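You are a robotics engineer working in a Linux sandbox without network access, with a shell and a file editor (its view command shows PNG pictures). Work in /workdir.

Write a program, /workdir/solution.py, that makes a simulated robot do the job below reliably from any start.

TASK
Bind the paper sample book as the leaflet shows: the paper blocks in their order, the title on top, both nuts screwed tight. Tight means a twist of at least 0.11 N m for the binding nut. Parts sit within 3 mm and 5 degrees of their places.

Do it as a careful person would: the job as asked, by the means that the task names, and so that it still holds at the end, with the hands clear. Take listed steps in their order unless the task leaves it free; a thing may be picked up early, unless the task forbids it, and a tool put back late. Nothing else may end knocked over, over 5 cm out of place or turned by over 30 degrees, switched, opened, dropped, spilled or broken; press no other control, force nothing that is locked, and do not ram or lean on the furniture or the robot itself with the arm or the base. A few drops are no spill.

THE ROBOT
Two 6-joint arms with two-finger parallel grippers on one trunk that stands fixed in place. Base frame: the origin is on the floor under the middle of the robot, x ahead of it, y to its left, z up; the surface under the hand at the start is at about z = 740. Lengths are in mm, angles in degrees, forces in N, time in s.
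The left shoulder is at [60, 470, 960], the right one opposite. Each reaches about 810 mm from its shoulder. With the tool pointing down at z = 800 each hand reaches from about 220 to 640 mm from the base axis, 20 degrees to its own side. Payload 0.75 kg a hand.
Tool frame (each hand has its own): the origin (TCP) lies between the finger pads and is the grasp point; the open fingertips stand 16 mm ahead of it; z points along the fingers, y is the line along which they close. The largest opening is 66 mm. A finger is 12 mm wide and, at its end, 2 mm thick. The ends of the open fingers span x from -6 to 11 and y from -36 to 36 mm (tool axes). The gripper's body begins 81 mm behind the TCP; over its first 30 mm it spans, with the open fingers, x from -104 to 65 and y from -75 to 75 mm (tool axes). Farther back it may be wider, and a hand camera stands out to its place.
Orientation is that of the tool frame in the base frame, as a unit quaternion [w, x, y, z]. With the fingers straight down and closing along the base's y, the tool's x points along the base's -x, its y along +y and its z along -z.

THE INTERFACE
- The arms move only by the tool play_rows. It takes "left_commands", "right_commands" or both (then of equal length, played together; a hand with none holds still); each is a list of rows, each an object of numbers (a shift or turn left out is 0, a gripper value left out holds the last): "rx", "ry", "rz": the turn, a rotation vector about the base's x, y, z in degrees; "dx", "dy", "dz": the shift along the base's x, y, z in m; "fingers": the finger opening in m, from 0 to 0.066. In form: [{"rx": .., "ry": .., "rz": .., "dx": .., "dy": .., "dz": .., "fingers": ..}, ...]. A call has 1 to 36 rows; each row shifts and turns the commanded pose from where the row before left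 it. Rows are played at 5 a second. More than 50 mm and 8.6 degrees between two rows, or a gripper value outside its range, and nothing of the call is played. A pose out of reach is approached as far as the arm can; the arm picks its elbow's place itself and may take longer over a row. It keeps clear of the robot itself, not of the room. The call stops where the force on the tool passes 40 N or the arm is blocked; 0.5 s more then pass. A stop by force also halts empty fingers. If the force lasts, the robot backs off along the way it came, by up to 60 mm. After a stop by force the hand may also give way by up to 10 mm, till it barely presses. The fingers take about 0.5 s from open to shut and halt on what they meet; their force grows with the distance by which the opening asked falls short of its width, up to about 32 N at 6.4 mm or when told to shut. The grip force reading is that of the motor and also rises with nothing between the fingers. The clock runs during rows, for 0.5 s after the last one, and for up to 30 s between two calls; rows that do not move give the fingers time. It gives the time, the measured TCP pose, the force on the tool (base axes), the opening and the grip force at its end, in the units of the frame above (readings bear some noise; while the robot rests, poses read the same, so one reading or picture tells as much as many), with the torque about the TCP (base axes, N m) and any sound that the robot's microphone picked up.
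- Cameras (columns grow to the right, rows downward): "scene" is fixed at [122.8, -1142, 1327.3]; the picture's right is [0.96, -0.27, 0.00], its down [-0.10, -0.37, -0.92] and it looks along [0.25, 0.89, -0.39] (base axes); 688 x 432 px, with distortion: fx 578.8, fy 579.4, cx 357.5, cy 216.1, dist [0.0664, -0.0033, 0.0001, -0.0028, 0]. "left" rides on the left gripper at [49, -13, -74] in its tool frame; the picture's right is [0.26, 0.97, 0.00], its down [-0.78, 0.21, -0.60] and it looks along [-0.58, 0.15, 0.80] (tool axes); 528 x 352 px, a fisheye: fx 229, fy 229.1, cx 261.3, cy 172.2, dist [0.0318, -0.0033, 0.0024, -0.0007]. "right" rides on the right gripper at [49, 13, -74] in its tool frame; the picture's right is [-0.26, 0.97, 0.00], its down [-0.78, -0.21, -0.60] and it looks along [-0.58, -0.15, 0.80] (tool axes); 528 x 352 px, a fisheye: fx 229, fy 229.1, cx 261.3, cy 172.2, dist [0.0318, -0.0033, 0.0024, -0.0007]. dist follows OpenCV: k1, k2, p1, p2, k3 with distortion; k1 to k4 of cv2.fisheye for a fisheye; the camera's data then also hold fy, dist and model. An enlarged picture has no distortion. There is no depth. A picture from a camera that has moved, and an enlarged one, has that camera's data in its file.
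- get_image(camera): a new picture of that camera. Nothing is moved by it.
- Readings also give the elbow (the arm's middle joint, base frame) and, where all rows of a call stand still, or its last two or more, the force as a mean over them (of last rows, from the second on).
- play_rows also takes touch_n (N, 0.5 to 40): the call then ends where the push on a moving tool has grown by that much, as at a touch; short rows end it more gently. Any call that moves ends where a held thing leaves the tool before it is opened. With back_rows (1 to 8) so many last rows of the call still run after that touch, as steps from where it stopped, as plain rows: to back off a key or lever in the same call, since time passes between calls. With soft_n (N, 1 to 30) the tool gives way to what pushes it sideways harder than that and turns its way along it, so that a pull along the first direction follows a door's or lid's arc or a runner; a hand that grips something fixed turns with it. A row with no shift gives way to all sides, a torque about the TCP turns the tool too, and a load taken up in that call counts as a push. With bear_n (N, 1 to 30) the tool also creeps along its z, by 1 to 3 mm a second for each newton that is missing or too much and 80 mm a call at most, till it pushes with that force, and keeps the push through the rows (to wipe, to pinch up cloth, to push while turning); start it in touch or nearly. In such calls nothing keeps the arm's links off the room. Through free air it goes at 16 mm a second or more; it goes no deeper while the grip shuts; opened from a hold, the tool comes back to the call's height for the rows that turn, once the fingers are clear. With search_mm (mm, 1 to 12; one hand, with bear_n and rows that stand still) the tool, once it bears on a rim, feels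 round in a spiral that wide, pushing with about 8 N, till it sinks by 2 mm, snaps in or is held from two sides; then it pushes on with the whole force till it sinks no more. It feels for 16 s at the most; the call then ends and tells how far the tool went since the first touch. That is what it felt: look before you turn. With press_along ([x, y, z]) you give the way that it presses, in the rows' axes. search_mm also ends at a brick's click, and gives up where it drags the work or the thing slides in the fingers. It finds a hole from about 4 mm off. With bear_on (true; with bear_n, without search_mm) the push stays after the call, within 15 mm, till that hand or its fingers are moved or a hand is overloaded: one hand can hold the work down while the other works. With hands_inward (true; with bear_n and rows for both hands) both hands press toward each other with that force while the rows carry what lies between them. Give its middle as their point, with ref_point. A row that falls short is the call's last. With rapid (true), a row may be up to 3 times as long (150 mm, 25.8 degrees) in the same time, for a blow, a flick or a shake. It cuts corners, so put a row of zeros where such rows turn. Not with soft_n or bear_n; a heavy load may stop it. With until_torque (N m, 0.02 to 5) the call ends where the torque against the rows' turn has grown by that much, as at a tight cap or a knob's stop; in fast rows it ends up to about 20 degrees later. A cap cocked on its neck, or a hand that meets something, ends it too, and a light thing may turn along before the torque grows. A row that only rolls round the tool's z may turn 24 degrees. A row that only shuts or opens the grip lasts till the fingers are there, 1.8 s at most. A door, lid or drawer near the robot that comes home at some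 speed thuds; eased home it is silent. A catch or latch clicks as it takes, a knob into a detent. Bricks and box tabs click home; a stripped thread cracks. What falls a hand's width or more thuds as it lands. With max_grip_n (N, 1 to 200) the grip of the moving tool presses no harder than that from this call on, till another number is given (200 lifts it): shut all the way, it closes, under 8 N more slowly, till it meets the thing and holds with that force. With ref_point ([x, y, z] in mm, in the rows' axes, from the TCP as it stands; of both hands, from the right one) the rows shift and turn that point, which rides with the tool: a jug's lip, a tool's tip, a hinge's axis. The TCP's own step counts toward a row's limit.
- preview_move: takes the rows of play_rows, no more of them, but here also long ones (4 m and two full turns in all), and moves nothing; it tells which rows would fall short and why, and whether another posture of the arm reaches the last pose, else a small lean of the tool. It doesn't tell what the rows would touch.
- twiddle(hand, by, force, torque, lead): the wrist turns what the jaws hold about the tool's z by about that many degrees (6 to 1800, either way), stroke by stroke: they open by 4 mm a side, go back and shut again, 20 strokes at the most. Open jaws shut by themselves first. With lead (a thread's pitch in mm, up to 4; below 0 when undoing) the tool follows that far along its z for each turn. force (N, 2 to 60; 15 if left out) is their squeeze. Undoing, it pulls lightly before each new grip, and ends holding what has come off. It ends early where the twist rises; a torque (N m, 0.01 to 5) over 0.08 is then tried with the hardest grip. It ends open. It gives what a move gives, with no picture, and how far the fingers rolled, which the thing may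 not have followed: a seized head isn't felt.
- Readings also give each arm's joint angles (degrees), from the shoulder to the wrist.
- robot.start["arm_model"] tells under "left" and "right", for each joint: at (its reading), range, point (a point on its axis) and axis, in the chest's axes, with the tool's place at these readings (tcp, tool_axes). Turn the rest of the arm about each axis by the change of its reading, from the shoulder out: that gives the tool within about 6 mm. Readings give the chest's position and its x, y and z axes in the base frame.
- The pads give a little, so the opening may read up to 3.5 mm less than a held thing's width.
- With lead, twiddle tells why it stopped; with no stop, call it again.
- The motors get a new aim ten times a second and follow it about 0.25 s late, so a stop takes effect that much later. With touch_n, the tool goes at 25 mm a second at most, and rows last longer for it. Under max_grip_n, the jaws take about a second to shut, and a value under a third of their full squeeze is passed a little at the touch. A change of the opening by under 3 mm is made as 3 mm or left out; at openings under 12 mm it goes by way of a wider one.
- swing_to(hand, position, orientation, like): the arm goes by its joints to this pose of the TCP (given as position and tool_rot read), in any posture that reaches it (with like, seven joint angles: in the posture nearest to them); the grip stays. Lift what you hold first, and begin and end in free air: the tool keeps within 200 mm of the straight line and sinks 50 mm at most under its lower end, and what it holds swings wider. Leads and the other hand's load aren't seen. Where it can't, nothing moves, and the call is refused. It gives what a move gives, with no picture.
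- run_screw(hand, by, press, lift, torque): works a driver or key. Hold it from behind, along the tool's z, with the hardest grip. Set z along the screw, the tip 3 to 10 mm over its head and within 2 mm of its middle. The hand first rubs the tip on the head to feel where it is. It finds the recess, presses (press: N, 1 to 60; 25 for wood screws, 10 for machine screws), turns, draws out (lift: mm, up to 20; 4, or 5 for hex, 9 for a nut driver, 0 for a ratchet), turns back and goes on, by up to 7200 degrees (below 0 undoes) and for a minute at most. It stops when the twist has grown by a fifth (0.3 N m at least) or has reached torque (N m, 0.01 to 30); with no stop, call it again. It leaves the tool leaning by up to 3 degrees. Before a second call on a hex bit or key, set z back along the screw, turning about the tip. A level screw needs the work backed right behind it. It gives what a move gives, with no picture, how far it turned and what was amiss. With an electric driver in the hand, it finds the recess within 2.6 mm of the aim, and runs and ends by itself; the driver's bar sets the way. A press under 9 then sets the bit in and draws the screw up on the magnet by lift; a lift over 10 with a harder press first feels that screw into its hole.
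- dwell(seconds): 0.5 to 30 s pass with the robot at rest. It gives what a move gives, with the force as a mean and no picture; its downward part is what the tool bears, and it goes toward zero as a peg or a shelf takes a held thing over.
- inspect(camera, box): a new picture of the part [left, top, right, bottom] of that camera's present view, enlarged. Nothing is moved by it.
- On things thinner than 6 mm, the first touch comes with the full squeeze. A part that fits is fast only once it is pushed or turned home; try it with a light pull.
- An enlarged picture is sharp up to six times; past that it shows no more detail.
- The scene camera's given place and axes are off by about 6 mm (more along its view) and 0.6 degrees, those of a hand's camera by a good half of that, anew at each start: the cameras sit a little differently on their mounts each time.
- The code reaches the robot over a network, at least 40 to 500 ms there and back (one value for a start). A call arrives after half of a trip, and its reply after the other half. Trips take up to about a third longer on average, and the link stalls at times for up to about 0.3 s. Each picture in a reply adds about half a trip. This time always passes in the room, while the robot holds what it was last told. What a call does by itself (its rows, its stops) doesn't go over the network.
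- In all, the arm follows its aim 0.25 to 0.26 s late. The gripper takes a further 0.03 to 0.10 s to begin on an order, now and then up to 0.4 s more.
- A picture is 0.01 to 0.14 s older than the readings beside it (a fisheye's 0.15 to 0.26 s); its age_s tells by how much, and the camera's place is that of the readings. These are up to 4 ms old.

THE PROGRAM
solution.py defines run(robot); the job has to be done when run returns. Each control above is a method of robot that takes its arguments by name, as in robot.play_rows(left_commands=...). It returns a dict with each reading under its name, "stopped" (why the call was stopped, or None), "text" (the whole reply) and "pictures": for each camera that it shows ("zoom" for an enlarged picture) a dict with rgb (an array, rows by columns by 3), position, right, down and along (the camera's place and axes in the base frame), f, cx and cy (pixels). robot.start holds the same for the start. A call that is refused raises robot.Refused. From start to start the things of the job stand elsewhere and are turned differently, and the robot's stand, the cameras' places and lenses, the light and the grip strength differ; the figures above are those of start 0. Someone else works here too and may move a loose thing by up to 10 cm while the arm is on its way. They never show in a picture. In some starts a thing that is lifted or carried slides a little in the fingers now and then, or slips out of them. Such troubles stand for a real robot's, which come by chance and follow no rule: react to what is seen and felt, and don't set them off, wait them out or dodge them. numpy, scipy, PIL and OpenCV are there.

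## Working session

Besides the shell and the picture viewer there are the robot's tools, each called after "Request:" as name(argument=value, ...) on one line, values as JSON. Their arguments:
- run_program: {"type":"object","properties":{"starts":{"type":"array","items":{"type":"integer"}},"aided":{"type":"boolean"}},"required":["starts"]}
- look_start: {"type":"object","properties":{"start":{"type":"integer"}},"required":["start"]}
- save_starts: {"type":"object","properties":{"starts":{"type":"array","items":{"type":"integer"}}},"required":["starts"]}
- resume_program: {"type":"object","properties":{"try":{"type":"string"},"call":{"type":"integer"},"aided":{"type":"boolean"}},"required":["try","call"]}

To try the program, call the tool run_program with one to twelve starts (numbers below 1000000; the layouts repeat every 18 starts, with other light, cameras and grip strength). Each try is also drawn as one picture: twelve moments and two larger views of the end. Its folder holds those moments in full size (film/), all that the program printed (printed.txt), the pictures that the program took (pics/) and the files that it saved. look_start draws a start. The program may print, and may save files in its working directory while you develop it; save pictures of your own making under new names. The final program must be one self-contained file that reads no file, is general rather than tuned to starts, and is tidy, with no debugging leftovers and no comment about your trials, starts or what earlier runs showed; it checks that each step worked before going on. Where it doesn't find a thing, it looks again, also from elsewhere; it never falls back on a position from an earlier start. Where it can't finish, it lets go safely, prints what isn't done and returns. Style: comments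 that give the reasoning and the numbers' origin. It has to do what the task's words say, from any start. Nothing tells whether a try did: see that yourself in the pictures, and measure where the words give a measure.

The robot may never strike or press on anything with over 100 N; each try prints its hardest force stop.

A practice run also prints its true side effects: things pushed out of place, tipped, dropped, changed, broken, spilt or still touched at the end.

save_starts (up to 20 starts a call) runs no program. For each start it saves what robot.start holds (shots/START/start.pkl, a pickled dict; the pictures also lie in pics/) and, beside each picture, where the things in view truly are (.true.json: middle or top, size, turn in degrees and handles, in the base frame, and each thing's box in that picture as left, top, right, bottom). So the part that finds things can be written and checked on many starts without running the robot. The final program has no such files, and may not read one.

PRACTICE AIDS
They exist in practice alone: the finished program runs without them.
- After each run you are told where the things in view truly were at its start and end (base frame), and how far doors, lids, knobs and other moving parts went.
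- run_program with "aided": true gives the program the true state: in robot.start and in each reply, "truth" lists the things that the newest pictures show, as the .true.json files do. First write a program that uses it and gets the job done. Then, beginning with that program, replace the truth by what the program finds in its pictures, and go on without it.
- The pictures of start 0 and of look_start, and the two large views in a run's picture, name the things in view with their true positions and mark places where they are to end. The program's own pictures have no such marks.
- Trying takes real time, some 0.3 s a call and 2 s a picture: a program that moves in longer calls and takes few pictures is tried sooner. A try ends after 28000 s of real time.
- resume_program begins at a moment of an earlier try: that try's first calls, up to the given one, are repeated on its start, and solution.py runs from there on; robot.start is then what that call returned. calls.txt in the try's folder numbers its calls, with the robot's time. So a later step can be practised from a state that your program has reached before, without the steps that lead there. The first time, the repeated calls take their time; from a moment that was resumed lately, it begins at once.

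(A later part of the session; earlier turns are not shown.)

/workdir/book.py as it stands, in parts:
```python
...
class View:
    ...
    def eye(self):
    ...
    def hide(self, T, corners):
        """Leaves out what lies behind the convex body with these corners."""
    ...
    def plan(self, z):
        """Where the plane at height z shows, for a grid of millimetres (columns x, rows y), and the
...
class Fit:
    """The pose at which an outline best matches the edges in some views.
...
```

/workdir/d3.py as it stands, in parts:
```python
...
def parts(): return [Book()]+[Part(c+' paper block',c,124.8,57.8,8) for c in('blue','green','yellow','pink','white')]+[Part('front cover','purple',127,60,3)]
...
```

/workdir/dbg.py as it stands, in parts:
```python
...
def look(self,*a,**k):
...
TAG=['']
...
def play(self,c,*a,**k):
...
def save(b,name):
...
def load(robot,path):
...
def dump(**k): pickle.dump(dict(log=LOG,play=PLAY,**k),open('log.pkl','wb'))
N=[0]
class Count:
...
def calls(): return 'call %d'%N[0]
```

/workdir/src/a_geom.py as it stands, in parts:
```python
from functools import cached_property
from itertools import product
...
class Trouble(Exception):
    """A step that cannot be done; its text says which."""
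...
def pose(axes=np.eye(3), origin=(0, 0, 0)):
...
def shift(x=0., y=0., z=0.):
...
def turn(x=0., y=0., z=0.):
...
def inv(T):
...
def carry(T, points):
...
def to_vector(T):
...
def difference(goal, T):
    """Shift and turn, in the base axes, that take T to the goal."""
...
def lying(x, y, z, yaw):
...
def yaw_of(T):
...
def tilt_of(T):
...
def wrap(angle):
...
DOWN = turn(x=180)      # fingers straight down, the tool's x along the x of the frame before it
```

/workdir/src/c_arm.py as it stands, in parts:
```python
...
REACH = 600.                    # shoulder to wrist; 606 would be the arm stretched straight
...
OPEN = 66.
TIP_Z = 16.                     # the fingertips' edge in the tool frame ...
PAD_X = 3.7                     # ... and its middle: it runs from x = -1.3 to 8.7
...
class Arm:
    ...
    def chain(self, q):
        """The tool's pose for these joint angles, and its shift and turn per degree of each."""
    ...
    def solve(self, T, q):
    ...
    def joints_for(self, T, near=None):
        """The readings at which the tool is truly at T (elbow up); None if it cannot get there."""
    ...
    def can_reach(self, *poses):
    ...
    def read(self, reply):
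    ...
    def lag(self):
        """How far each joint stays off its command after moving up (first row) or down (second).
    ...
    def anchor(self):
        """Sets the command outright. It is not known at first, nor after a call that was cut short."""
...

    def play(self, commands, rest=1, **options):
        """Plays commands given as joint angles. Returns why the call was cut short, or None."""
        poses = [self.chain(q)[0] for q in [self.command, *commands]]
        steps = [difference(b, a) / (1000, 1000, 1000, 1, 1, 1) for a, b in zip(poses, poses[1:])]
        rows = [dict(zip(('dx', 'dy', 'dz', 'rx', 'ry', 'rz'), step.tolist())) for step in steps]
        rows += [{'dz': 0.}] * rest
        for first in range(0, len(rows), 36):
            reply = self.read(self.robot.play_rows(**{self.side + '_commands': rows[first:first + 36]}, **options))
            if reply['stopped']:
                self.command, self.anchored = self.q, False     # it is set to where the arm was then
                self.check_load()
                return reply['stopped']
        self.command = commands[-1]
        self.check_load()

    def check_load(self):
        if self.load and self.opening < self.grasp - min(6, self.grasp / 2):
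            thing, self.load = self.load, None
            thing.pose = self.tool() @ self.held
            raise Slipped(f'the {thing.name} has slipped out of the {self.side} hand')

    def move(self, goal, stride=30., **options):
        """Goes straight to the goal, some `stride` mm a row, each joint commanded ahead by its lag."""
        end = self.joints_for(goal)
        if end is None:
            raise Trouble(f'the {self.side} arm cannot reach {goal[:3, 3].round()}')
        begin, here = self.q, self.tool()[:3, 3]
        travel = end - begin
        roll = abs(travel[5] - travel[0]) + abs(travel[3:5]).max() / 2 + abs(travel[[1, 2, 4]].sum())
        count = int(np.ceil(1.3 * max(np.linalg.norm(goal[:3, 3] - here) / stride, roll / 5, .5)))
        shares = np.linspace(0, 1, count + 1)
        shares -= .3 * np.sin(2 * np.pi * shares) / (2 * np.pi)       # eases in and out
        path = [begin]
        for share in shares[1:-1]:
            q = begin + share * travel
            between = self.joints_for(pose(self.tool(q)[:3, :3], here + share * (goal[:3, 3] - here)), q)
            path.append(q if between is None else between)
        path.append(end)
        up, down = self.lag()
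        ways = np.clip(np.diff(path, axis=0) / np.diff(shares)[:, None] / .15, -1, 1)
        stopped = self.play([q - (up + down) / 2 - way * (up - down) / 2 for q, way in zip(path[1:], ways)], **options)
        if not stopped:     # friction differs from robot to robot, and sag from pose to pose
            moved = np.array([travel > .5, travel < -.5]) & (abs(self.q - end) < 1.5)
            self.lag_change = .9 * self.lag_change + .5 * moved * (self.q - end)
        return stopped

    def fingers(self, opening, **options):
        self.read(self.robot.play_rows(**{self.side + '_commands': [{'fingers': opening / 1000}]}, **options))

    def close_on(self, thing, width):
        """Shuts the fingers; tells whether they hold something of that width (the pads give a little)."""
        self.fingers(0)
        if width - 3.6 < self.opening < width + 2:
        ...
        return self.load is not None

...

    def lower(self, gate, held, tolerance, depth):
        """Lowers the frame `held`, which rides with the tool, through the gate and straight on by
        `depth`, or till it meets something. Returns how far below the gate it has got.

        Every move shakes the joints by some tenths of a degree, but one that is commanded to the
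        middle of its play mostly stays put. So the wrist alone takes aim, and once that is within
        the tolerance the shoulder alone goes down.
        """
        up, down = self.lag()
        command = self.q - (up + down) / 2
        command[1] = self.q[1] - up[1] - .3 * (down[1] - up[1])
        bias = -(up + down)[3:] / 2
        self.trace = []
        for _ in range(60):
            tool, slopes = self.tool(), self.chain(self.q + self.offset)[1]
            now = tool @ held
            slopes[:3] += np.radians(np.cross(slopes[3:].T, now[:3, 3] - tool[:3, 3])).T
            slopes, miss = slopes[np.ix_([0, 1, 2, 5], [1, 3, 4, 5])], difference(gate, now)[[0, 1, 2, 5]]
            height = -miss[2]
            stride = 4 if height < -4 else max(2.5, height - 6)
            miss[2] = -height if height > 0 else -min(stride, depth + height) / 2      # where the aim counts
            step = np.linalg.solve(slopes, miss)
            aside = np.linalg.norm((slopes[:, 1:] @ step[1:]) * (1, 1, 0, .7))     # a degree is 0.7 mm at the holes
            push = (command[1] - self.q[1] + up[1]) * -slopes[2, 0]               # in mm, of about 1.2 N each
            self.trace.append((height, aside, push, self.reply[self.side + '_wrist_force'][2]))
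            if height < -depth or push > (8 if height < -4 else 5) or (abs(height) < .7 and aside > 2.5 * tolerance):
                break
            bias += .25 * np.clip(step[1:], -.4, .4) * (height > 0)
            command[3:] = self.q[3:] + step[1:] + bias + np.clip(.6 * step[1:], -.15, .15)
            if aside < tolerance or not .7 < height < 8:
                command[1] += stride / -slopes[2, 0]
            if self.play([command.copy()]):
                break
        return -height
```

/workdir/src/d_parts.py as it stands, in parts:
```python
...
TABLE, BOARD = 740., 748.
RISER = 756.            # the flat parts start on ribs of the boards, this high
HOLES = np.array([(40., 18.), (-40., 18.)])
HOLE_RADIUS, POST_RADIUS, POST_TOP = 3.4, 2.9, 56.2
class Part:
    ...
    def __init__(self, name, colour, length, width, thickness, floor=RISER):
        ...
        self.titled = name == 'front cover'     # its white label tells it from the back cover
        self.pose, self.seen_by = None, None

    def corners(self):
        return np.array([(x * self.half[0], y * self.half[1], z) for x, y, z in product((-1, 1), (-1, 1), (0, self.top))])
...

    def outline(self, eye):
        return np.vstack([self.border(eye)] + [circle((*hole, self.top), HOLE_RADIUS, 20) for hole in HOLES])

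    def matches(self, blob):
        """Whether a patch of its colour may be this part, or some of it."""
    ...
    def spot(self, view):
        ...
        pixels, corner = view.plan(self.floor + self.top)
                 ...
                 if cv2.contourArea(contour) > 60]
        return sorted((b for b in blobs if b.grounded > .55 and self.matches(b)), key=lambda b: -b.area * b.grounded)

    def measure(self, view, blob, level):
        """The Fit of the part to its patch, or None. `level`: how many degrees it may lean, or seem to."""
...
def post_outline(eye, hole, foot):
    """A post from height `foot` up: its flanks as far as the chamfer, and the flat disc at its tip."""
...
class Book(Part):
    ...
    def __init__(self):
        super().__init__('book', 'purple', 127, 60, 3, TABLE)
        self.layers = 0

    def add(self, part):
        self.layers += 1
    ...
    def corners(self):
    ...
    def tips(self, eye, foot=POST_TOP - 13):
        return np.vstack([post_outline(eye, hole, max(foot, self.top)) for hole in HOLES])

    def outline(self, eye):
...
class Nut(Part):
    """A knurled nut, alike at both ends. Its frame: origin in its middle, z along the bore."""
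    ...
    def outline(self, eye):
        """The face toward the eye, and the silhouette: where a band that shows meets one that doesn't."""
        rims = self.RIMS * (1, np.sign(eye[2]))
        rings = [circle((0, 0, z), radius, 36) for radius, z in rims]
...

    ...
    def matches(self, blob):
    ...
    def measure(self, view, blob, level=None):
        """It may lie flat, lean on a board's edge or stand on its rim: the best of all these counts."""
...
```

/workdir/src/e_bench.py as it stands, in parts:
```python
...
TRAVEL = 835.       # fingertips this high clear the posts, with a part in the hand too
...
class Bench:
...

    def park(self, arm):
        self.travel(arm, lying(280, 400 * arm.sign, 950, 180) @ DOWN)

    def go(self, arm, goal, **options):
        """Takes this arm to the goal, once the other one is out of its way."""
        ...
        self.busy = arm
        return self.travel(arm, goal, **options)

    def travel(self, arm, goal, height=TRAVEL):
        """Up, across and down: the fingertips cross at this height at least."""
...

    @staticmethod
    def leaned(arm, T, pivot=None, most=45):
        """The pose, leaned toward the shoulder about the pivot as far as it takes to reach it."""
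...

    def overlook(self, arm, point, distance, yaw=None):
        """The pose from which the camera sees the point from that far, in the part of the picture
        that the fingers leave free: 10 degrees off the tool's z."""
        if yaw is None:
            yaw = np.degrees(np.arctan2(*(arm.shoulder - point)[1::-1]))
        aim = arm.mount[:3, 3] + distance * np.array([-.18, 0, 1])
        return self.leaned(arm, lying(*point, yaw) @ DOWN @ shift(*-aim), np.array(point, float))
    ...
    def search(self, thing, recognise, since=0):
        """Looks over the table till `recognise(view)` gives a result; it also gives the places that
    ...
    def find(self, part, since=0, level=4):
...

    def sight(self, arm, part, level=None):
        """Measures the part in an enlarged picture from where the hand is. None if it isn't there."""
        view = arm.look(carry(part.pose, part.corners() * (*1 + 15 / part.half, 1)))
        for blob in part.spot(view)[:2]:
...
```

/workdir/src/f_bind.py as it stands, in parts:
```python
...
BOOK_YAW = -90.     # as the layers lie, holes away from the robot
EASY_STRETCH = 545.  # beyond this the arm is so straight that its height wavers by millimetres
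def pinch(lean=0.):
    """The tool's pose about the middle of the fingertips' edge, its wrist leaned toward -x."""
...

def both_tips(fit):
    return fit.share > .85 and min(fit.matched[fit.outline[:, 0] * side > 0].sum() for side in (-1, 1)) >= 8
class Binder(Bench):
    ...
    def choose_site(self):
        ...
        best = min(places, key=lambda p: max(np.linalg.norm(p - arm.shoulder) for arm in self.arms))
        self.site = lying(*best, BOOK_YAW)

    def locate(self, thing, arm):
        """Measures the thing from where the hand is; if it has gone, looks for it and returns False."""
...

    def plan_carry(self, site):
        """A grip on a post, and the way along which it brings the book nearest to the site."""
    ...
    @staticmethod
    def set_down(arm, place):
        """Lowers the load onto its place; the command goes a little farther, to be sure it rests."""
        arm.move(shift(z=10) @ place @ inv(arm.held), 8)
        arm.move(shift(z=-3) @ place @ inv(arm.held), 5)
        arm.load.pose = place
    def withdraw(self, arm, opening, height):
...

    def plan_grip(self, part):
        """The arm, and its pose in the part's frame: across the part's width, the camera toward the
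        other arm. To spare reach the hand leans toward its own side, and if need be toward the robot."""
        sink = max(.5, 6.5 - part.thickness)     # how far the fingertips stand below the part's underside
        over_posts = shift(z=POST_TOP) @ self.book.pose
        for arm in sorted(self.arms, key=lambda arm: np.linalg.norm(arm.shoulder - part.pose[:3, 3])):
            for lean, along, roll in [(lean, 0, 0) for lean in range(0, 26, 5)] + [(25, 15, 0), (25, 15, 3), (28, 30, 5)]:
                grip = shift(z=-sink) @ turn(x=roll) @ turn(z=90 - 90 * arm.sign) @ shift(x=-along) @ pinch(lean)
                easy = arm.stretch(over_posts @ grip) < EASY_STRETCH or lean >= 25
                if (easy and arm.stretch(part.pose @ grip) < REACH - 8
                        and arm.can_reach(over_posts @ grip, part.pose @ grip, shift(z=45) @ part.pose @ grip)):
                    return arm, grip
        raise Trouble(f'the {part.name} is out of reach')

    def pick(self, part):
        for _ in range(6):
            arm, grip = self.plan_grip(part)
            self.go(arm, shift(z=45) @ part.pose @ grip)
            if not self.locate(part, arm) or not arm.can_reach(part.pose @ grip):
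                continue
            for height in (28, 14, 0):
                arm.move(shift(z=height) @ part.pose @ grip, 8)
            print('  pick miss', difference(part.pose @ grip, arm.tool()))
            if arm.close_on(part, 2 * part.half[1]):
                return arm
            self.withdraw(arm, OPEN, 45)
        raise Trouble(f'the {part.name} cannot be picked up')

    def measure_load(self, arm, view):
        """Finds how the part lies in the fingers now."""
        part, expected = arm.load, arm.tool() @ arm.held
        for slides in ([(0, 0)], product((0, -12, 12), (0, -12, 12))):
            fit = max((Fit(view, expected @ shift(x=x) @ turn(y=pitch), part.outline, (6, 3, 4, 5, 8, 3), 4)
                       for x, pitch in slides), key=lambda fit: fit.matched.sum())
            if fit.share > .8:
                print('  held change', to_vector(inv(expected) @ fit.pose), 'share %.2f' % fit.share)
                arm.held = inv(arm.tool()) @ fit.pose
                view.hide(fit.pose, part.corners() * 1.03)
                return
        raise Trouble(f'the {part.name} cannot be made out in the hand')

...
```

```bash
cd /workdir; cp -r src src_ctx3; python - <<'E'
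def edit(p,pairs):
    s=open(p).read()
    for a,b in pairs:
        if isinstance(a,tuple):
            i=s.index(a[0]); j=s.index(a[1],i) if a[1] else len(s); s=s[:i]+b+s[j:]
        else:
            assert a in s,a; s=s.replace(a,b)
    open(p,'w').write(s)
edit('src/c_arm.py',[
(("    def play(self, commands","    def check_load"),'''    def play(self, commands, opening=None):
        """Plays commands given as joint angles, after setting the fingers if an opening is given.
        Returns why the call was cut short, or None."""
        poses = [self.chain(q)[0] for q in [self.command, *commands]]
        steps = [difference(b, a) / (1000, 1000, 1000, 1, 1, 1) for a, b in zip(poses, poses[1:])]
        rows = [] if opening is None else [{'fingers': opening / 1000}]
        rows += [dict(zip(('dx', 'dy', 'dz', 'rx', 'ry', 'rz'), step.tolist())) for step in steps] + [{'dz': 0.}]
        for first in range(0, len(rows), 36):
            stopped = self.read(self.robot.play_rows(**{self.side + '_commands': rows[first:first + 36]}))['stopped']
            if stopped:
                break
        if stopped:     # the command is set to where the arm was then
            self.command, self.anchored = self.q, False
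        elif commands:
            self.command = commands[-1]
        self.check_load()
        return stopped

'''),
("    def move(self, goal, stride=30., **options):","    def move(self, goal, stride=30.):"),
("for q, way in zip(path[1:], ways)], **options)","for q, way in zip(path[1:], ways)])"),
(("    def fingers(self, opening","    def close_on"),'''    def relax(self):
        """Commands each joint to the middle of its play, where it neither moves nor pushes."""
        self.play([self.q - self.lag().mean(0)])

    def roll(self, angle, opening=None):
        """Turns the last joint alone to this angle, as fast as a row may."""
        count = int(np.ceil(abs(angle - self.command[5]) / 23))
        return self.play([np.r_[self.command[:5], q] for q in np.linspace(self.command[5], angle, count + 1)[1:]], opening)

    def fingers(self, opening):
        self.play([], opening)

'''),
(("    def lower(self, gate",None),'''    def lower(self, gate, held, tolerance, depth):
        """Lowers the frame `held`, which rides with the tool, through the gate and straight on by
        `depth`, or till it meets something. Returns how far below the gate it has got.

        Every move shakes the joints by some tenths of a degree, but one that is commanded to the
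        middle of its play mostly stays put. So the wrist alone takes aim, and once that is within
        the tolerance the shoulder alone goes down.
        """
        up, down = self.lag()
        command = self.q - (up + down) / 2
        command[1] = self.q[1] - up[1] - .3 * (down[1] - up[1])
        bias = -(up + down)[3:] / 2
        sways = [(0, 3.5), (0, -3.5), (3.5, 0), (-3.5, 0)] * 2
        self.trace = []
        for _ in range(70):
            tool, slopes = self.tool(), self.chain(self.q + self.offset)[1]
            now = tool @ held
            slopes[:3] += np.radians(np.cross(slopes[3:].T, now[:3, 3] - tool[:3, 3])).T
            slopes, height = slopes[np.ix_([0, 1, 2, 5], [1, 3, 4, 5])], now[2, 3] - gate[2, 3]
            push = (command[1] - self.q[1] + up[1]) * -slopes[2, 0]               # in mm, of about 1.2 N each
            # A hole may catch on the shoulder below a post's thread; swaying under a light push frees it.
            caught = push > 3 and 8 < -height < depth - 3 and len(sways) > 0
            miss = difference(gate @ shift(*sways.pop(0)) if caught else gate, now)[[0, 1, 2, 5]]
            if caught:
                stride, miss[2] = 5 - push, 0
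            elif height < -4:
                stride = np.clip(depth + height + .7, 1.5, 4)
                miss[2] = -stride
            else:
                stride = min(max(2.5, height - 6), max(1.5, depth + height + .7))
                miss[2] = -height if height > 0 else -stride / 2       # the height at which the aim counts
            step = np.linalg.solve(slopes, miss)
            aside = np.linalg.norm((slopes[:, 1:] @ step[1:]) * (1, 1, 0, .7))     # a degree is 0.7 mm at the holes
            self.trace.append((height, aside, push, caught))
            blocked = push > (8 if height < -4 else 5) and not caught
            if height < -depth or blocked or (abs(height) < .7 and aside > 2.5 * tolerance):
                break
            bias += .25 * np.clip(step[1:], -.4, .4) * (height > 0)
            slack = .15 if height > -4 else .22         # the wrist's own friction
            command[3:] = self.q[3:] + step[1:] + bias + np.clip(.6 * step[1:], -slack, slack)
            if aside < tolerance or not .7 < height < 8:
                command[1] += stride / -slopes[2, 0]
            if self.play([command.copy()]):
                break
        return -height
''')])
edit('src/d_parts.py',[
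("HOLES = np.array([(40., 18.), (-40., 18.)])","HOLES = np.array([(40., 18.), (-40., 18.)])     # the right arm's and the left arm's"),
("        self.pose, self.seen_by = None, None\n","        self.pose, self.seen_by = None, None\n        self.on_book = False                    # if so, it may lie on any colour\n"),
("        return sorted((b for b in blobs if b.grounded > .55 and self.matches(b)), key=lambda b: -b.area * b.grounded)",
 "        blobs = [blob for blob in blobs if (self.on_book or blob.grounded > .55) and self.matches(blob)]\n        return sorted(blobs, key=lambda blob: -blob.area * (self.on_book + blob.grounded))"),
("        self.layers = 0\n","        self.layers = 0\n        self.nuts = [None, None]        # for each post, how high the middle of its nut is\n"),
('''        return np.vstack([post_outline(eye, hole, max(foot, self.top)) for hole in HOLES])
''','''        """The posts from that height up, or the nuts on them."""
        return np.vstack([post_outline(eye, hole, max(foot, self.top)) if nut is None
                          else Nut.outline(eye - (*hole, nut)) + (*hole, nut, 0, 0, 0, 0)
                          for hole, nut in zip(HOLES, self.nuts)])
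'''),
('''    def outline(self, eye):
        """The face toward''','''    @classmethod
    def outline(cls, eye):
        """The face toward'''),
("rims = self.RIMS","rims = cls.RIMS"),
])
edit('src/e_bench.py',[
("    def park(self, arm):","""    def other(self, arm):
        return self.arms[1 - self.arms.index(arm)]

    def park(self, arm):"""),
("    def go(self, arm, goal, **options):","    def go(self, arm, goal, height=TRAVEL):"),
("return self.travel(arm, goal, **options)","return self.travel(arm, goal, height)"),
("def overlook(self, arm, point, distance, yaw=None):","def overlook(self, arm, point, distance, yaw=None, slant=.18):"),
("that the fingers leave free: 10 degrees off the tool's z.","that the fingers leave free: `slant` is the tangent of its angle with the tool's z."),
("np.array([-.18, 0, 1])","np.array([-slant, 0, 1])"),
])
edit('src/f_bind.py',[
("def both_tips(fit):",'''def inward(arm):
    """The turn from a part's frame, as it lies on the book, to one whose x points away from this arm."""
    return turn(z=90 - 90 * arm.sign)


def both_tips(fit):'''),
("        self.site = lying(*best, BOOK_YAW)\n",'''        self.site = lying(*best, BOOK_YAW)
'''),
(("    def plan_carry(self, site):","    @staticmethod\n    def set_down"),'''    def plan_carry(self):
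        """A grip on a post, and the way along which it brings the book nearest to the site."""
        book, start = self.book, self.book.pose
        lift = 0 if book.layers else 30         # with paper on it, it is too heavy for one post, and slides
        holes = [hole for hole, nut in zip(HOLES, book.nuts) if nut is None]
        swing = wrap(BOOK_YAW - yaw_of(start))
        for share, lean in product((1, .5, 0), (0, 12, 24, 36)):
            count = int(abs(share * swing) // 30) + 2
            way = [lying(*start[:2, 3] + t * (self.site - start)[:2, 3], start[2, 3] + lift, yaw_of(start) + t * share * swing)
                   for t in np.linspace(0, 1, count)]
            plans = []
            for arm, hole, yaw in product(self.arms, holes, range(0, 360, 30)):
                grip = shift(*hole, max(POST_TOP - 24, book.top + 2 + lean / 12)) @ turn(z=yaw) @ pinch(lean)
                stretch = max(arm.stretch(T @ grip) for T in way)
                if stretch < REACH - 15:
                    joints = [arm.joints_for(T @ grip) for T in (start, shift(z=50) @ start, *way)]
                    if all(q is not None for q in joints) and abs(np.diff(joints, axis=0)).max() < 90:
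                        plans.append((stretch + abs(np.array(joints)[:, 5]).max() / 2, arm, grip, way))
            if plans:
                return min(plans, key=lambda plan: plan[0])[1:]
        raise Trouble('the back cover is out of reach')

    def place_book(self, tolerance=(30, 30, 15)):
        """Brings the back cover to the site, for neither arm reaches far past the middle."""
        book = self.book
        for _ in range(10):
            if (abs(difference(self.site, book.pose)[[0, 1, 5]]) < tolerance).all():
                return
            arm = self.plan_carry()[0]
            self.go(arm, self.overlook(arm, carry(book.pose, (0, 0, 20)), 220))
            if not self.locate(book, arm):
                continue
            planned, grip, way = self.plan_carry()
            if planned is not arm:
                continue
            self.go(arm, shift(z=45) @ book.pose @ grip)
            arm.fingers(36)
            arm.move(shift(z=20) @ book.pose @ grip, 10)
            arm.move(book.pose @ grip, 10)
            with suppress(Slipped):
                if arm.close_on(book, 2 * POST_RADIUS):
                    for T in way:
                        arm.move(T @ inv(arm.held), 20)
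                    book.pose = lying(*way[-1][:2, 3], book.pose[2, 3], yaw_of(way[-1]))
                    if not book.layers:
                        self.set_down(arm, book.pose)
            self.withdraw(arm, 36, 50)
            self.go(arm, self.overlook(arm, carry(book.pose, (0, 0, 20)), 220))
            self.locate(book, arm)
        raise Trouble('the back cover cannot be brought within reach of both arms')

'''),
("def set_down(arm, place):","def set_down(arm, place, beyond=3):"),
("shift(z=-3) @ place","shift(z=-beyond) @ place"),
(("    def plan_grip(self, part):",None),'''    def plan_grip(self, part):
        """The arm, and its pose in the part's frame: across the part's width, the camera toward the
        other arm. To spare reach the hand leans toward its own side, and if need be toward the robot."""
        sink = max(.5, 6.5 - part.thickness)     # how far the fingertips stand below the part's underside
        over_posts = shift(z=POST_TOP) @ self.book.pose
        choices = [(lean, 0, 0) for lean in range(0, 26, 5)] + [(25, 15, 0), (25, 15, 3), (28, 30, 5), (32, 35, 6), (32, 45, 9)]
        for arm in sorted(self.arms, key=lambda arm: np.linalg.norm(arm.shoulder - part.pose[:3, 3])):
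            for lean, along, roll in choices:
                grip = shift(z=-sink) @ turn(x=roll) @ inward(arm) @ shift(x=-along) @ pinch(lean)
                easy = arm.stretch(over_posts @ grip) < EASY_STRETCH or lean >= 25
                if (easy and arm.stretch(part.pose @ grip) < REACH - 8
                        and arm.can_reach(over_posts @ grip, part.pose @ grip, shift(z=45) @ part.pose @ grip)):
                    return arm, grip
        raise Trouble(f'the {part.name} is out of reach')

    @staticmethod
    def take(arm, part, grip):
        """Goes down round the part from just above it and shuts the fingers. Tells whether they hold it."""
        for height in (28, 14, 0):
            arm.move(shift(z=height) @ part.pose @ grip, 8)
        print('  pick miss', difference(part.pose @ grip, arm.tool()))
        return arm.close_on(part, 2 * part.half[1])

    def pick(self, part):
        for aside in (0, 0, 0, 12, -12, 24, -24):      # a rib or a neighbour may be in a finger's way
            arm, grip = self.plan_grip(part)
            grip = shift(x=aside) @ grip
            self.go(arm, shift(z=45) @ part.pose @ grip)
            if not self.locate(part, arm) or not arm.can_reach(part.pose @ grip):
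                continue
            if self.take(arm, part, grip):
                return arm, grip
            self.withdraw(arm, OPEN, 45)
        raise Trouble(f'the {part.name} cannot be picked up')

    @staticmethod
    def measure_load(arm, view):
        """Finds how the part lies in the fingers now. Tells whether it could."""
        part, expected = arm.load, arm.tool() @ arm.held
        for slides in ([(0, 0)], product((0, -12, 12), (0, -12, 12))):
            fit = max((Fit(view, expected @ shift(x=x) @ turn(y=pitch), part.outline, (6, 3, 4, 5, 8, 3), 4)
                       for x, pitch in slides), key=lambda fit: fit.matched.sum())
            if fit.share > .8:
                print('  held change', to_vector(inv(expected) @ fit.pose), 'share %.2f' % fit.share)
                arm.held = inv(arm.tool()) @ fit.pose
                view.hide(fit.pose, part.corners() * 1.03)
                return True
        print('  load not made out', fit.share)

    def aim_at_posts(self, arm):
        """Holds the part beside the posts' tips, so that one picture shows both. Tells whether it did."""
        book, part = self.book, arm.load
        for along, back in ((26, 19.5), (26, 22), (32, 17), (32, 25)):
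            beside = book.pose @ shift(along * arm.sign, -back, POST_TOP + 13) @ inv(arm.held)
            self.go(arm, self.leaned(arm, beside, most=10), TABLE + POST_TOP + 12)
            view = arm.look(np.vstack([carry(arm.tool() @ arm.held, part.corners() * 1.1), carry(book.pose, book.corners())]),
                            at_load=True)
            if not self.measure_load(arm, view):
                continue
            for x, y in product((0, -7, 7), repeat=2):      # a try that failed may have pushed the book
                rough = Fit(view, book.pose @ shift(x, y), book.outline, (5, 5, 2, .5, .5, 4), 4)
                fit = Fit(view, rough.pose, book.tips, (2, 2, 2, .3, .3, 2), 1.5)
                if both_tips(fit):
                    print('  tips', to_vector(inv(book.pose) @ fit.pose), 'share %.2f %.2f vis %.2f' % (rough.share, fit.share, fit.visible.mean()))
                    book.pose = fit.pose
                    return True
            print('  no tips')

    def slide_down(self, arm):
        """Lowers the part along the posts. Returns how far below their tips it has got."""
        depth = arm.lower(self.book.pose @ shift(z=POST_TOP), arm.held, .6, POST_TOP - self.book.top - .5)
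        print('  lower %.1f short' % (POST_TOP - self.book.top - depth), ' '.join('%.0f/%.1f' % t[:2] + 'S' * int(t[3]) for t in arm.trace), 'push %.1f' % arm.trace[-1][2])
        return depth

    def thread(self, arm):
        """Threads the part in the hand onto the posts and down to the stack. Tells whether it has."""
        arm.move(self.leaned(arm, shift(z=20) @ arm.tool()), 8)
        for _ in range(8):
            if not self.aim_at_posts(arm):
                break
            arm.move(self.book.pose @ shift(z=POST_TOP + 7) @ inv(arm.held), 10)
            if self.slide_down(arm) > 5:       # more than the fingers and the arm give when it rests on the tips
                arm.load.pose = arm.tool() @ arm.held
                return True
            arm.move(shift(z=14) @ arm.tool(), 8)

    def view_book(self, arm):
        """Brings the camera over the book, whose length then runs down the picture."""
        self.go(arm, self.overlook(arm, carry(self.book.pose, (0, 0, self.book.top)), 195,
                                   yaw_of(self.book.pose @ inward(arm)), slant=.3))

    def check_book(self, arm):
        """Each arm has its own small errors, so it measures the book for itself."""
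        for _ in range(4):
            if self.book.seen_by is arm:
                return
            self.view_book(arm)
            if not self.locate(self.book, arm):
                self.book.seen_by = None
            self.place_book()
        raise Trouble('the book cannot be measured')

    def gap_below(self, arm, part):
        """How far above the stack the part is, if both posts go through it; else None."""
        book = self.book
        if np.linalg.norm(part.pose[:2, 3] - book.pose[:2, 3]) > 60:
            return None
        self.view_book(arm)
        view = arm.look(carry(book.pose, book.corners() * (1.25, 1.5, 1)))
        part.on_book = True
        for part.floor in (TABLE + book.top, TABLE + (book.top + POST_TOP) / 2):
            layer = next(filter(None, (part.measure(view, blob, 12) for blob in part.spot(view)[:2])), None)
            if layer:
                break
        part.on_book, part.floor = False, RISER
        if not layer:
            return None
        part.pose = layer.pose
        T = part.pose @ turn(z=180 * (abs(wrap(yaw_of(part.pose) - yaw_of(book.pose))) > 90))
        x, y, z = carry(T, (*HOLES.mean(0), 0))
        foot = min(POST_TOP - 5, z - book.pose[2, 3] + part.thickness)
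        posts = Fit(view, lying(x, y, book.pose[2, 3], yaw_of(T)) @ shift(*-HOLES.mean(0)),
                    lambda eye: book.tips(eye, foot), (1, 1, 3, .3, .3, 1), 2)
        if both_tips(posts):
            book.pose, book.seen_by = posts.pose, arm
        holes = carry(inv(book.pose) @ T, np.c_[HOLES, (0, 0)])
        print('  gaps', holes[:, 2] - book.top, 'off', (holes[:, :2] - HOLES).ravel(), 'shares %.2f %.2f' % (layer.share, posts.share), to_vector(posts.pose), 'tilt %.1f' % tilt_of(T))
        if abs(holes[:, :2] - HOLES).max() < 7 and holes[:, 2].max() < POST_TOP - 2:
            part.pose = T
            return holes[:, 2].max() - book.top

    def add_layer(self, part):
        book = self.book
        self.check_book(self.plan_grip(part)[0])
        for _ in range(8):
            arm, grip = self.pick(part)
            lost = False
            with suppress(Slipped):
                lost = not self.thread(arm)
                if lost:        # back to where it lay, to have a free view of the book
                    self.go(arm, shift(z=25) @ part.pose @ inv(arm.held))
                    self.set_down(arm, part.pose)
            for _ in range(5):
                self.withdraw(arm, OPEN, max(20, TRAVEL - arm.tool()[2, 3] + TIP_Z))
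                gap = self.gap_below(arm, part)
                if gap is None:
                    break
                if gap < 3.5:       # seated ones read within 2 mm, jammed ones over 5
                    return book.add(part)
                self.go(arm, shift(z=45) @ part.pose @ grip)
                with suppress(Slipped):
                    if self.take(arm, part, grip):
                        self.slide_down(arm)
            else:
                break
            if lost:
                book.seen_by = None
                self.check_book(arm)
            self.find(part, len(self.surveys), 12)
        raise Trouble(f'the {part.name} is not down on the stack')
''')])
edit('src/a_geom.py',[("from functools","from contextlib import suppress\nfrom functools")])
E
cat > src/g_nuts.py <<'E'


# ---------------------------------------------------------------- the nuts

# A nut in the tool frame: by the axis that the hand rolls about (the pads begin just behind it),
# its underside a little ahead of the fingertips.
NUT_HELD = shift(1, 0, TIP_Z - 3.7) @ DOWN
NUT_WIDTH, NUT_OPENING = 20., 34.
MOST_LEAN = 30          # beyond this the gripper's body comes down to the height of the boards
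LOW_TRAVEL = TABLE + POST_TOP + 12
STROKE = (45., 165.)    # the last joint's angles between which the hand keeps clear of the other one
TIGHT = .11             # N m


def post_of(arm):
    return int(arm.sign > 0)


class Fastener(Binder):
    """Screws the nuts on. Each arm does the post on its own side while the other holds the book."""

    def choose_shelves(self):
        """For each arm a clear place to put a nut down: on its board, between the two nearest parts."""
        self.shelves = {}
        for arm in self.arms:
            places = sorted((part.pose[:2, 3] for part in self.layers), key=lambda p: np.linalg.norm(p - arm.shoulder[:2]))
            self.shelves[arm] = (*np.mean(places[:2], 0), BOARD)

    def find_nut(self, nut, since=0):
        known = len(self.surveys)

        def recognise(view):
            places = [blob.centre for blob in nut.spot(view)]
            if len(self.surveys) > known and view is self.surveys[-1][1]:       # the hand is there now
                for place in places:
                    nut.pose = shift(*place, BOARD + nut.top)
                    if self.sight(self.busy, nut):
                        return nut.pose, []
            return None, places
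        nut.on_book, nut.floor = False, BOARD
        nut.pose = self.search(nut, recognise, since)

    def nut_on_book(self, arm, nut):
        """Looks for the nut on top of the book. Returns its place in the book's frame, or None."""
        book = self.book
        self.view_book(arm)
        view = arm.look(carry(book.pose, book.corners() * (1.15, 1.3, 1)))
        nut.on_book, nut.floor = True, book.pose[2, 3] + book.top
        for fit in filter(None, (nut.measure(view, blob) for blob in nut.spot(view))):
            place = carry(inv(book.pose), fit.pose[:3, 3])
            done = [np.linalg.norm(place[:2] - hole) < 12 for hole, height in zip(HOLES, book.nuts) if height]
            print('  on book', place, '%.2f' % fit.share)
            if place[2] > book.top - 5 and not any(done):
                nut.pose = fit.pose
                return place

    @staticmethod
    def nut_grips(arm, nut):
        """The poses at which this arm can take the nut across its rim, as nearly along its bore as may be."""
        flat, grips = tilt_of(nut.pose) < 1, []
        facing = np.degrees(np.arctan2(nut.pose[1, 2], nut.pose[0, 2]))
        yaws = range(0, 360, 30) if flat else (facing, facing + 180)       # the fingers close level
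        for yaw, lean in product(yaws, range(-MOST_LEAN, MOST_LEAN + 1, 5)):
            grip = lying(*nut.pose[:3, 3], yaw) @ turn(y=-lean) @ inv(NUT_HELD)
            if lean or not flat:    # in the middle of the pads, their lower corner off the ground
                grip = shift(z=flat * 4 * np.sin(np.radians(abs(lean)))) @ grip @ shift(x=NUT_HELD[0, 3] - PAD_X)
            if arm.stretch(grip) < REACH - 8 and arm.can_reach(grip, grip @ shift(z=-40)):
                grips.append((tilt_of(inv(nut.pose) @ grip), grip))
        least = min((askew for askew, grip in grips), default=0)
        return sorted((grip for askew, grip in grips if askew < least + 3), key=lambda grip: abs(arm.joints_for(grip)[5]))

    def pick_nut(self, arm, nut, attempt):
        """Each attempt comes at it with the hand turned another way. Tells whether it holds the nut."""
        grips, before = self.nut_grips(arm, nut), nut.pose
        grip = grips[3 * attempt % len(grips)]
        self.go(arm, grip @ shift(z=-40))
        arm.fingers(NUT_OPENING + 4)
        if not self.sight(arm, nut) or tilt_of(inv(before) @ nut.pose) > 15 or not self.nut_grips(arm, nut):
            return False
        print('  nut', nut.pose[:3, 3], nut.pose[:3, 2], 'moved', nut.pose[:3, 3] - before[:3, 3])
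        grip = min(self.nut_grips(arm, nut), key=lambda other: abs(difference(other, grip)[3:]).sum())
        for height in (24, 12, 0):
            arm.move(grip @ shift(z=-height), 8)
        print('  nut miss', difference(grip, arm.tool()), 'lean %.0f' % tilt_of(grip))
        if arm.tool()[2, 3] - grip[2, 3] < 4.5 and arm.close_on(nut, NUT_WIDTH):
            arm.move(self.leaned(arm, shift(z=15) @ arm.tool()), 8)
            return True
        self.withdraw(arm, NUT_OPENING + 4, 30)

    def lay_flat(self, arm, place):
        """Puts the nut down there, as nearly flat as the hand can; the rest of the way it tips by itself."""
        held, plans = arm.held, []
        for yaw, lean in product(range(0, 360, 30), range(-MOST_LEAN - 5, MOST_LEAN + 1, 5)):
            T = lying(*place, yaw) @ turn(y=-lean) @ DOWN @ shift(*-held[:3, 3])
            tilt = np.radians(tilt_of(T @ held))
            T = shift(z=5 * np.cos(tilt) + 9.5 * np.sin(tilt)) @ T      # its lowest edge is on the ground
            if arm.stretch(T) < REACH - 15 and arm.can_reach(T, self.leaned(arm, shift(z=30) @ T)):
                plans.append((np.degrees(tilt) + abs(lean) / 10 + abs(arm.joints_for(T) - arm.q)[5] / 50, T))
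        if not plans:
            raise Trouble('there is no place to put the nut down')
        T = min(plans, key=lambda plan: plan[0])[1]
        print('  lay tilt %.0f lean %.0f' % (tilt_of(T @ held), tilt_of(T)))
        self.go(arm, self.leaned(arm, shift(z=30) @ T), LOW_TRAVEL)
        self.set_down(arm, T @ held, 1)
        self.withdraw(arm, NUT_OPENING + 4, 30)

    def aim_nut(self, arm):
        """Holds the nut beside its post, so that one picture shows both. Tells whether it did."""
        book, nut, hole = self.book, arm.load, HOLES[post_of(arm)]
        for back in (18, 24):
            tip = book.pose @ shift(*hole, POST_TOP) @ inward(arm)
            self.go(arm, lying(*tip[:3, 3], yaw_of(tip)) @ shift(-back, 0, 12) @ inv(NUT_HELD), LOW_TRAVEL - 6)
            around = carry(tip, [(x, y, -10) for x, y in product((-25, 25), repeat=2)])
            view = arm.look(np.vstack([carry(arm.tool() @ arm.held, nut.corners()), around]), at_load=True)
            fit = max((Fit(view, arm.tool() @ shift(x, 0, z) @ arm.held, nut.outline, (3, 3, 3, 8, 8, .1), 2.5)
                       for x, z in product((0, -3, 3), (0, 4))), key=lambda fit: fit.matched.sum())
            print('  held', carry(inv(arm.tool()), fit.pose[:3, 3]), 'tilt %.1f share %.2f' % (tilt_of(inv(arm.tool()) @ fit.pose), fit.share))
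            if fit.share < .8:
                continue
            arm.held = inv(arm.tool()) @ fit.pose
            view.hide(fit.pose, nut.corners())
            for x, y in product((0, -7, 7), repeat=2):
                rough = Fit(view, book.pose @ shift(x, y), book.outline, (5, 5, 2, .5, .5, 4), 4)
                post = Fit(view, rough.pose @ shift(*hole), lambda eye: post_outline(eye, (0, 0), book.top),
                           (1, 1, .3, .2, .2, .1), 1.2)
                if rough.share > .75 and post.share > .8 and post.visible.mean() > .7:
                    print('  rough', to_vector(inv(book.pose) @ rough.pose), '%.2f' % rough.share, 'post', to_vector(inv(rough.pose @ shift(*hole)) @ post.pose)[:3], '%.2f' % post.share)
                    book.pose = post.pose @ shift(*-hole)
                    return True
            print('  no post')

    def set_nut_on(self, arm):
        """Slips the nut over its post's tip and lets go. Tells whether it has."""
        for _ in range(6):
            if not self.aim_nut(arm) or tilt_of(inv(arm.held)) > 15:
                return False
            mouth = arm.held @ shift(z=-arm.load.top)
            gate = lying(*carry(self.book.pose, (*HOLES[post_of(arm)], POST_TOP)), yaw_of(arm.tool() @ mouth))
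            arm.move(shift(z=7) @ gate @ inv(mouth), 10)
            depth = arm.lower(gate, mouth, .5, 7)
            print('  nut depth %.1f' % depth, ' '.join('%.0f/%.1f' % t[:2] for t in arm.trace), 'push %.1f' % arm.trace[-1][2])
            if depth > 2.8:     # it slides on by 4.6 mm before the thread begins
                arm.relax()
                self.withdraw(arm, NUT_OPENING, 30)
                return True
            arm.move(shift(z=14) @ arm.tool(), 8)

    def bring_nut(self, arm, nut):
        """Gets the nut onto this arm's post. One that it cannot take upright is first laid flat near by."""
        book, post = self.book, post_of(arm)
        for attempt in range(12):
            self.check_book(arm)
            taker = arm if self.nut_grips(arm, nut) else self.other(arm)
            if not self.nut_grips(taker, nut):
                raise Trouble('a nut is out of reach')
            near_book = False
            try:
                if not self.pick_nut(taker, nut, attempt):
                    near_book = nut.on_book
                elif taker is not arm:      # both arms reach the table just beyond the book
                    self.lay_flat(taker, (*carry(book.pose, (0, 75, 0))[:2], TABLE))
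                elif tilt_of(arm.held) > 3:
                    self.lay_flat(arm, self.shelves[arm])
                elif self.set_nut_on(arm):
                    near_book = True
                else:
                    self.lay_flat(arm, self.shelves[arm])
                    book.seen_by = None
            except Slipped as slip:
                print(' ', slip)
                near_book = True
            place = self.nut_on_book(arm, nut) if near_book else None
            if place is None:
                self.find_nut(nut, len(self.surveys))
            elif np.linalg.norm(place[:2] - HOLES[post]) < 7 and tilt_of(nut.pose) < 1:
                book.nuts[post] = place[2]
                return
        raise Trouble('a nut cannot be set on its post')

    def hold_book(self, arm):
        """Pins the book with the shut fingertips at this arm's end, the hand leaned out of the other's way."""
        book = self.book
        book.seen_by = None
        self.check_book(arm)
        spot = book.pose @ shift(0, -10, book.top) @ inward(arm) @ shift(x=-52) @ pinch(40)
        self.go(arm, shift(z=30) @ spot)
        arm.fingers(0)
        arm.move(shift(z=12) @ spot, 8)
        for depth in (6, 9, 12):
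            arm.move(shift(z=-depth) @ spot, 5)
            print('  hold', difference(spot, arm.tool())[:3], arm.reply[arm.side + '_wrist_force'])
            if arm.reply[arm.side + '_wrist_force'][2] > 9:     # 13 N has been seen to hold it well
                return
        raise Trouble('the book cannot be held')

    def reach_round(self, arm, nut, start):
        """Sees to it that the open fingers stand round the nut, their tips just off the cover."""
        for _ in range(5):
            if not self.sight(arm, nut) and not self.sight(arm, nut, margin=45):
                raise Trouble('the nut is not to be seen on its post')
            seat = np.r_[nut.pose[:2, 3], nut.floor + nut.top]
            miss = carry(inv(arm.tool() @ NUT_HELD), seat)
            print('  round', nut.pose[:3, 3] - (0, 0, nut.floor + nut.top), 'miss', miss)
            if arm.anchored and (abs(miss) < (2.2, 3, 2.2)).all():
                return
            goal = lying(*seat, yaw_of(arm.tool(np.r_[arm.q[:5], start]))) @ inv(NUT_HELD)
            if not arm.anchored:
                arm.move(self.leaned(arm, shift(z=40) @ arm.tool()), 15)
                arm.anchor()
            arm.move(shift(z=max(14, arm.tool()[2, 3] - goal[2, 3] - 8)) @ goal, 10)
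            arm.move(shift(z=9) @ goal, 10)
            arm.lower(shift(z=4) @ goal, np.eye(4), .8, 3)
            arm.relax()
        raise Trouble('the fingers cannot be set round the nut')

    @staticmethod
    def stroke(arm, start, end):
        """One turn of the wrist and back. Returns the twist that it met; None if it lost the nut."""
        def twist():
            return arm.reply[arm.side + '_wrist_torque'][2]
        steps = np.linspace(end - np.sign(end - start) * 20, end, 9)
        stopped, twists = arm.roll(steps[0], 0), [twist()]
        if twists[0] > TIGHT / 2:       # single readings scatter by 0.025 N m, so several are taken
            twists = []
            for angle in steps[1:]:
                stopped = stopped or arm.roll(angle)
                twists.append(twist())
        holds = abs(arm.opening - NUT_WIDTH) < 3
        arm.fingers(NUT_OPENING) if stopped else arm.roll(start, NUT_OPENING)
        print('  %.3f/%d' % (np.mean(twists), len(twists)), end='')
        return np.mean(twists) if holds and not stopped else None

    def tighten(self, arm, nut):
        """Screws the nut down. Only the last joint moves, so the nut keeps to its axis by itself.

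        The twist grows to about 0.09 N m over the last half turn; then the nut stops dead and the
        pads slide on it, at 0.12 to 0.16 N m, which works it out of them unless they are set anew.
        """
        holder, (start, end) = self.other(arm), STROKE[::-arm.sign]
        yaw = yaw_of(self.book.pose @ inward(arm))
        self.hold_book(holder)
        self.travel(arm, lying(*nut.pose[:3, 3], yaw) @ shift(z=28) @ inv(NUT_HELD))
        arm.roll(start, NUT_OPENING)
        twist, proofs = None, 0
        for count in range(45):     # six turns take 22 strokes
            if twist is None or twist > TIGHT / 2 or count % 6 == 0:
                self.reach_round(arm, nut, start)
            twist = self.stroke(arm, start, end)
            proofs += twist is not None and twist >= TIGHT
            if proofs >= 2 and twist is not None:
                break
        seated = self.sight(arm, nut) and nut.pose[2, 3] < nut.floor + nut.top + 2
        print('\n  proofs', proofs, 'gap %.1f' % (nut.pose[2, 3] - nut.floor - nut.top), 'grip', arm.reply[arm.side + '_gripper_force'])
        for each in (arm, holder):
            each.move(self.leaned(each, shift(z=40) @ each.tool()), 15)
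            each.fingers(OPEN)
            self.park(each)
        self.busy = None
        self.book.nuts[post_of(arm)], self.book.seen_by = self.book.top + nut.top, None
        if proofs < 2 or not seated:
            raise Trouble(f'the {arm.side} nut is not known to be tight')

    def add_nut(self):
        nut = Nut()
        self.find_nut(nut)
        arm = min((arm for arm in self.arms if self.book.nuts[post_of(arm)] is None),
                  key=lambda arm: np.linalg.norm(arm.shoulder - nut.pose[:3, 3]))
        self.check_book(arm)
        if arm.stretch(self.book.pose @ shift(*HOLES[post_of(arm)], POST_TOP + 12) @ inv(NUT_HELD)) > REACH - 10:
            self.place_book((6, 6, 6))
        self.bring_nut(arm, nut)
        self.tighten(arm, nut)
E
python - <<'E'
p='/workdir/src/e_bench.py'; s=open(p).read()
s=s.replace("def sight(self, arm, part, level=None):","def sight(self, arm, part, level=None, margin=15):").replace("(*1 + 15 / part.half, 1)","(*1 + margin / part.half, 1)")
open(p,'w').write(s)
E
python build.py; python -c "import book"
cat > solution.py <<'E'
import sys,traceback; sys.path.insert(0,'/workdir')
from dbg import *
def run(robot):
  try:
    robot=Count(robot); N[0]=400
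    b=load(robot,'/workdir/runs/023_start1/front.pkl'); b.__class__=Fastener
    for a in b.arms: a.read(robot.start)
    for p in b.layers+[b.book]: p.on_book=False
    b.book.nuts=[None,None]; b.shelves={b.arms[0]:(455,370,BOARD),b.arms[1]:(438,-232,BOARD)}
    for k in range(2):
        TAG[0]='nut%d'%k; b.add_nut(); save(b,'nut%d'%k); print('nut done',calls())
  except Exception: traceback.print_exc(file=sys.stdout)
  finally: dump()
E
```

```text
(no output)
```

Request:
resume_program(try="023_start1", call=400)

```text
start 1: the program ran to its end; ended at 615 s after 7 calls; force stops 0; side effects: none; picture: runs/035_start1/film.png
truly, at the start (base frame, mm): back cover middle [487.0, 40.0, 768.0], turned -125.0 degrees; blue paper block middle [482.0, -239.0, 760.0], turned -90.0 degrees; green paper block middle [401.0, 361.0, 760.0], turned -92.0 degrees; yellow paper block middle [591.0, 355.0, 760.0], turned -95.0 degrees; pink paper block middle [387.0, -240.0, 760.0], turned -90.0 degrees; white paper block middle [496.0, 358.0, 760.0], turned -92.0 degrees; front cover middle [577.0, -238.0, 757.0], turned -92.0 degrees; binding nut middle [463.0, 214.0, 750.0], turned 179.0 degrees; binding nut middle [594.0, -119.0, 753.0], turned 71.0 degrees; cover board middle [472.0, -229.0, 748.0], turned -89.0 degrees; paper board middle [485.0, 348.0, 748.0], turned -92.0 degrees
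truly, at the end (base frame, mm): back cover middle [358.0, -10.0, 768.0], turned -93.0 degrees; blue paper block middle [358.0, -10.0, 747.0], turned -93.0 degrees; green paper block middle [358.0, -9.0, 755.0], turned -93.0 degrees; yellow paper block middle [358.0, -9.0, 763.0], turned -93.0 degrees; pink paper block middle [359.0, -9.0, 771.0], turned -93.0 degrees; white paper block middle [358.0, -9.0, 779.0], turned -93.0 degrees; front cover middle [359.0, -10.0, 784.0], turned -93.0 degrees; binding nut middle [463.0, 214.0, 750.0], turned 179.0 degrees; binding nut middle [594.0, -119.0, 753.0], turned 71.0 degrees; cover board middle [472.0, -229.0, 748.0], turned -89.0 degrees; paper board middle [485.0, 348.0, 748.0], turned -92.0 degrees; sample book leaflet middle [808.0, 101.0, 873.0], turned -94.0 degrees
Traceback (most recent call last):
  File "solution.py", line 11, in run
    TAG[0]='nut%d'%k; b.add_nut(); save(b,'nut%d'%k); print('nut done',calls())
                      ~~~~~~~~~^^
  File "/workdir/book.py", line 1422, in add_nut
    self.bring_nut(arm, nut)
    ~~~~~~~~~~~~~~^^^^^^^^^^
  File "/workdir/book.py", line 1309, in bring_nut
    if not self.pick_nut(taker, nut, attempt):
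           ~~~~~~~~~~~~~^^^^^^^^^^^^^^^^^^^^^
  File "/workdir/book.py", line 1228, in pick_nut
    arm.fingers(NUT_OPENING + 4)
    ~~~~~~~~~~~^^^^^^^^^^^^^^^^^
  File "/workdir/book.py", line 483, in fingers
    self.play([], opening)
    ~~~~~~~~~^^^^^^^^^^^^^
  File "/workdir/dbg.py", line 17, in play
    PLAY.append(dict(side=self.side,q0=q0,q=self.q.copy(),qc=c[-1].copy(),n=len(c),tag=TAG[0],stopped=r,F=self.reply[self.side+'_wrist_force'],M=self.reply[self.side+'_wrist_torque'],t=self.reply['t'])); return r
                                                             ~^^^^
IndexError: list index out of range
```

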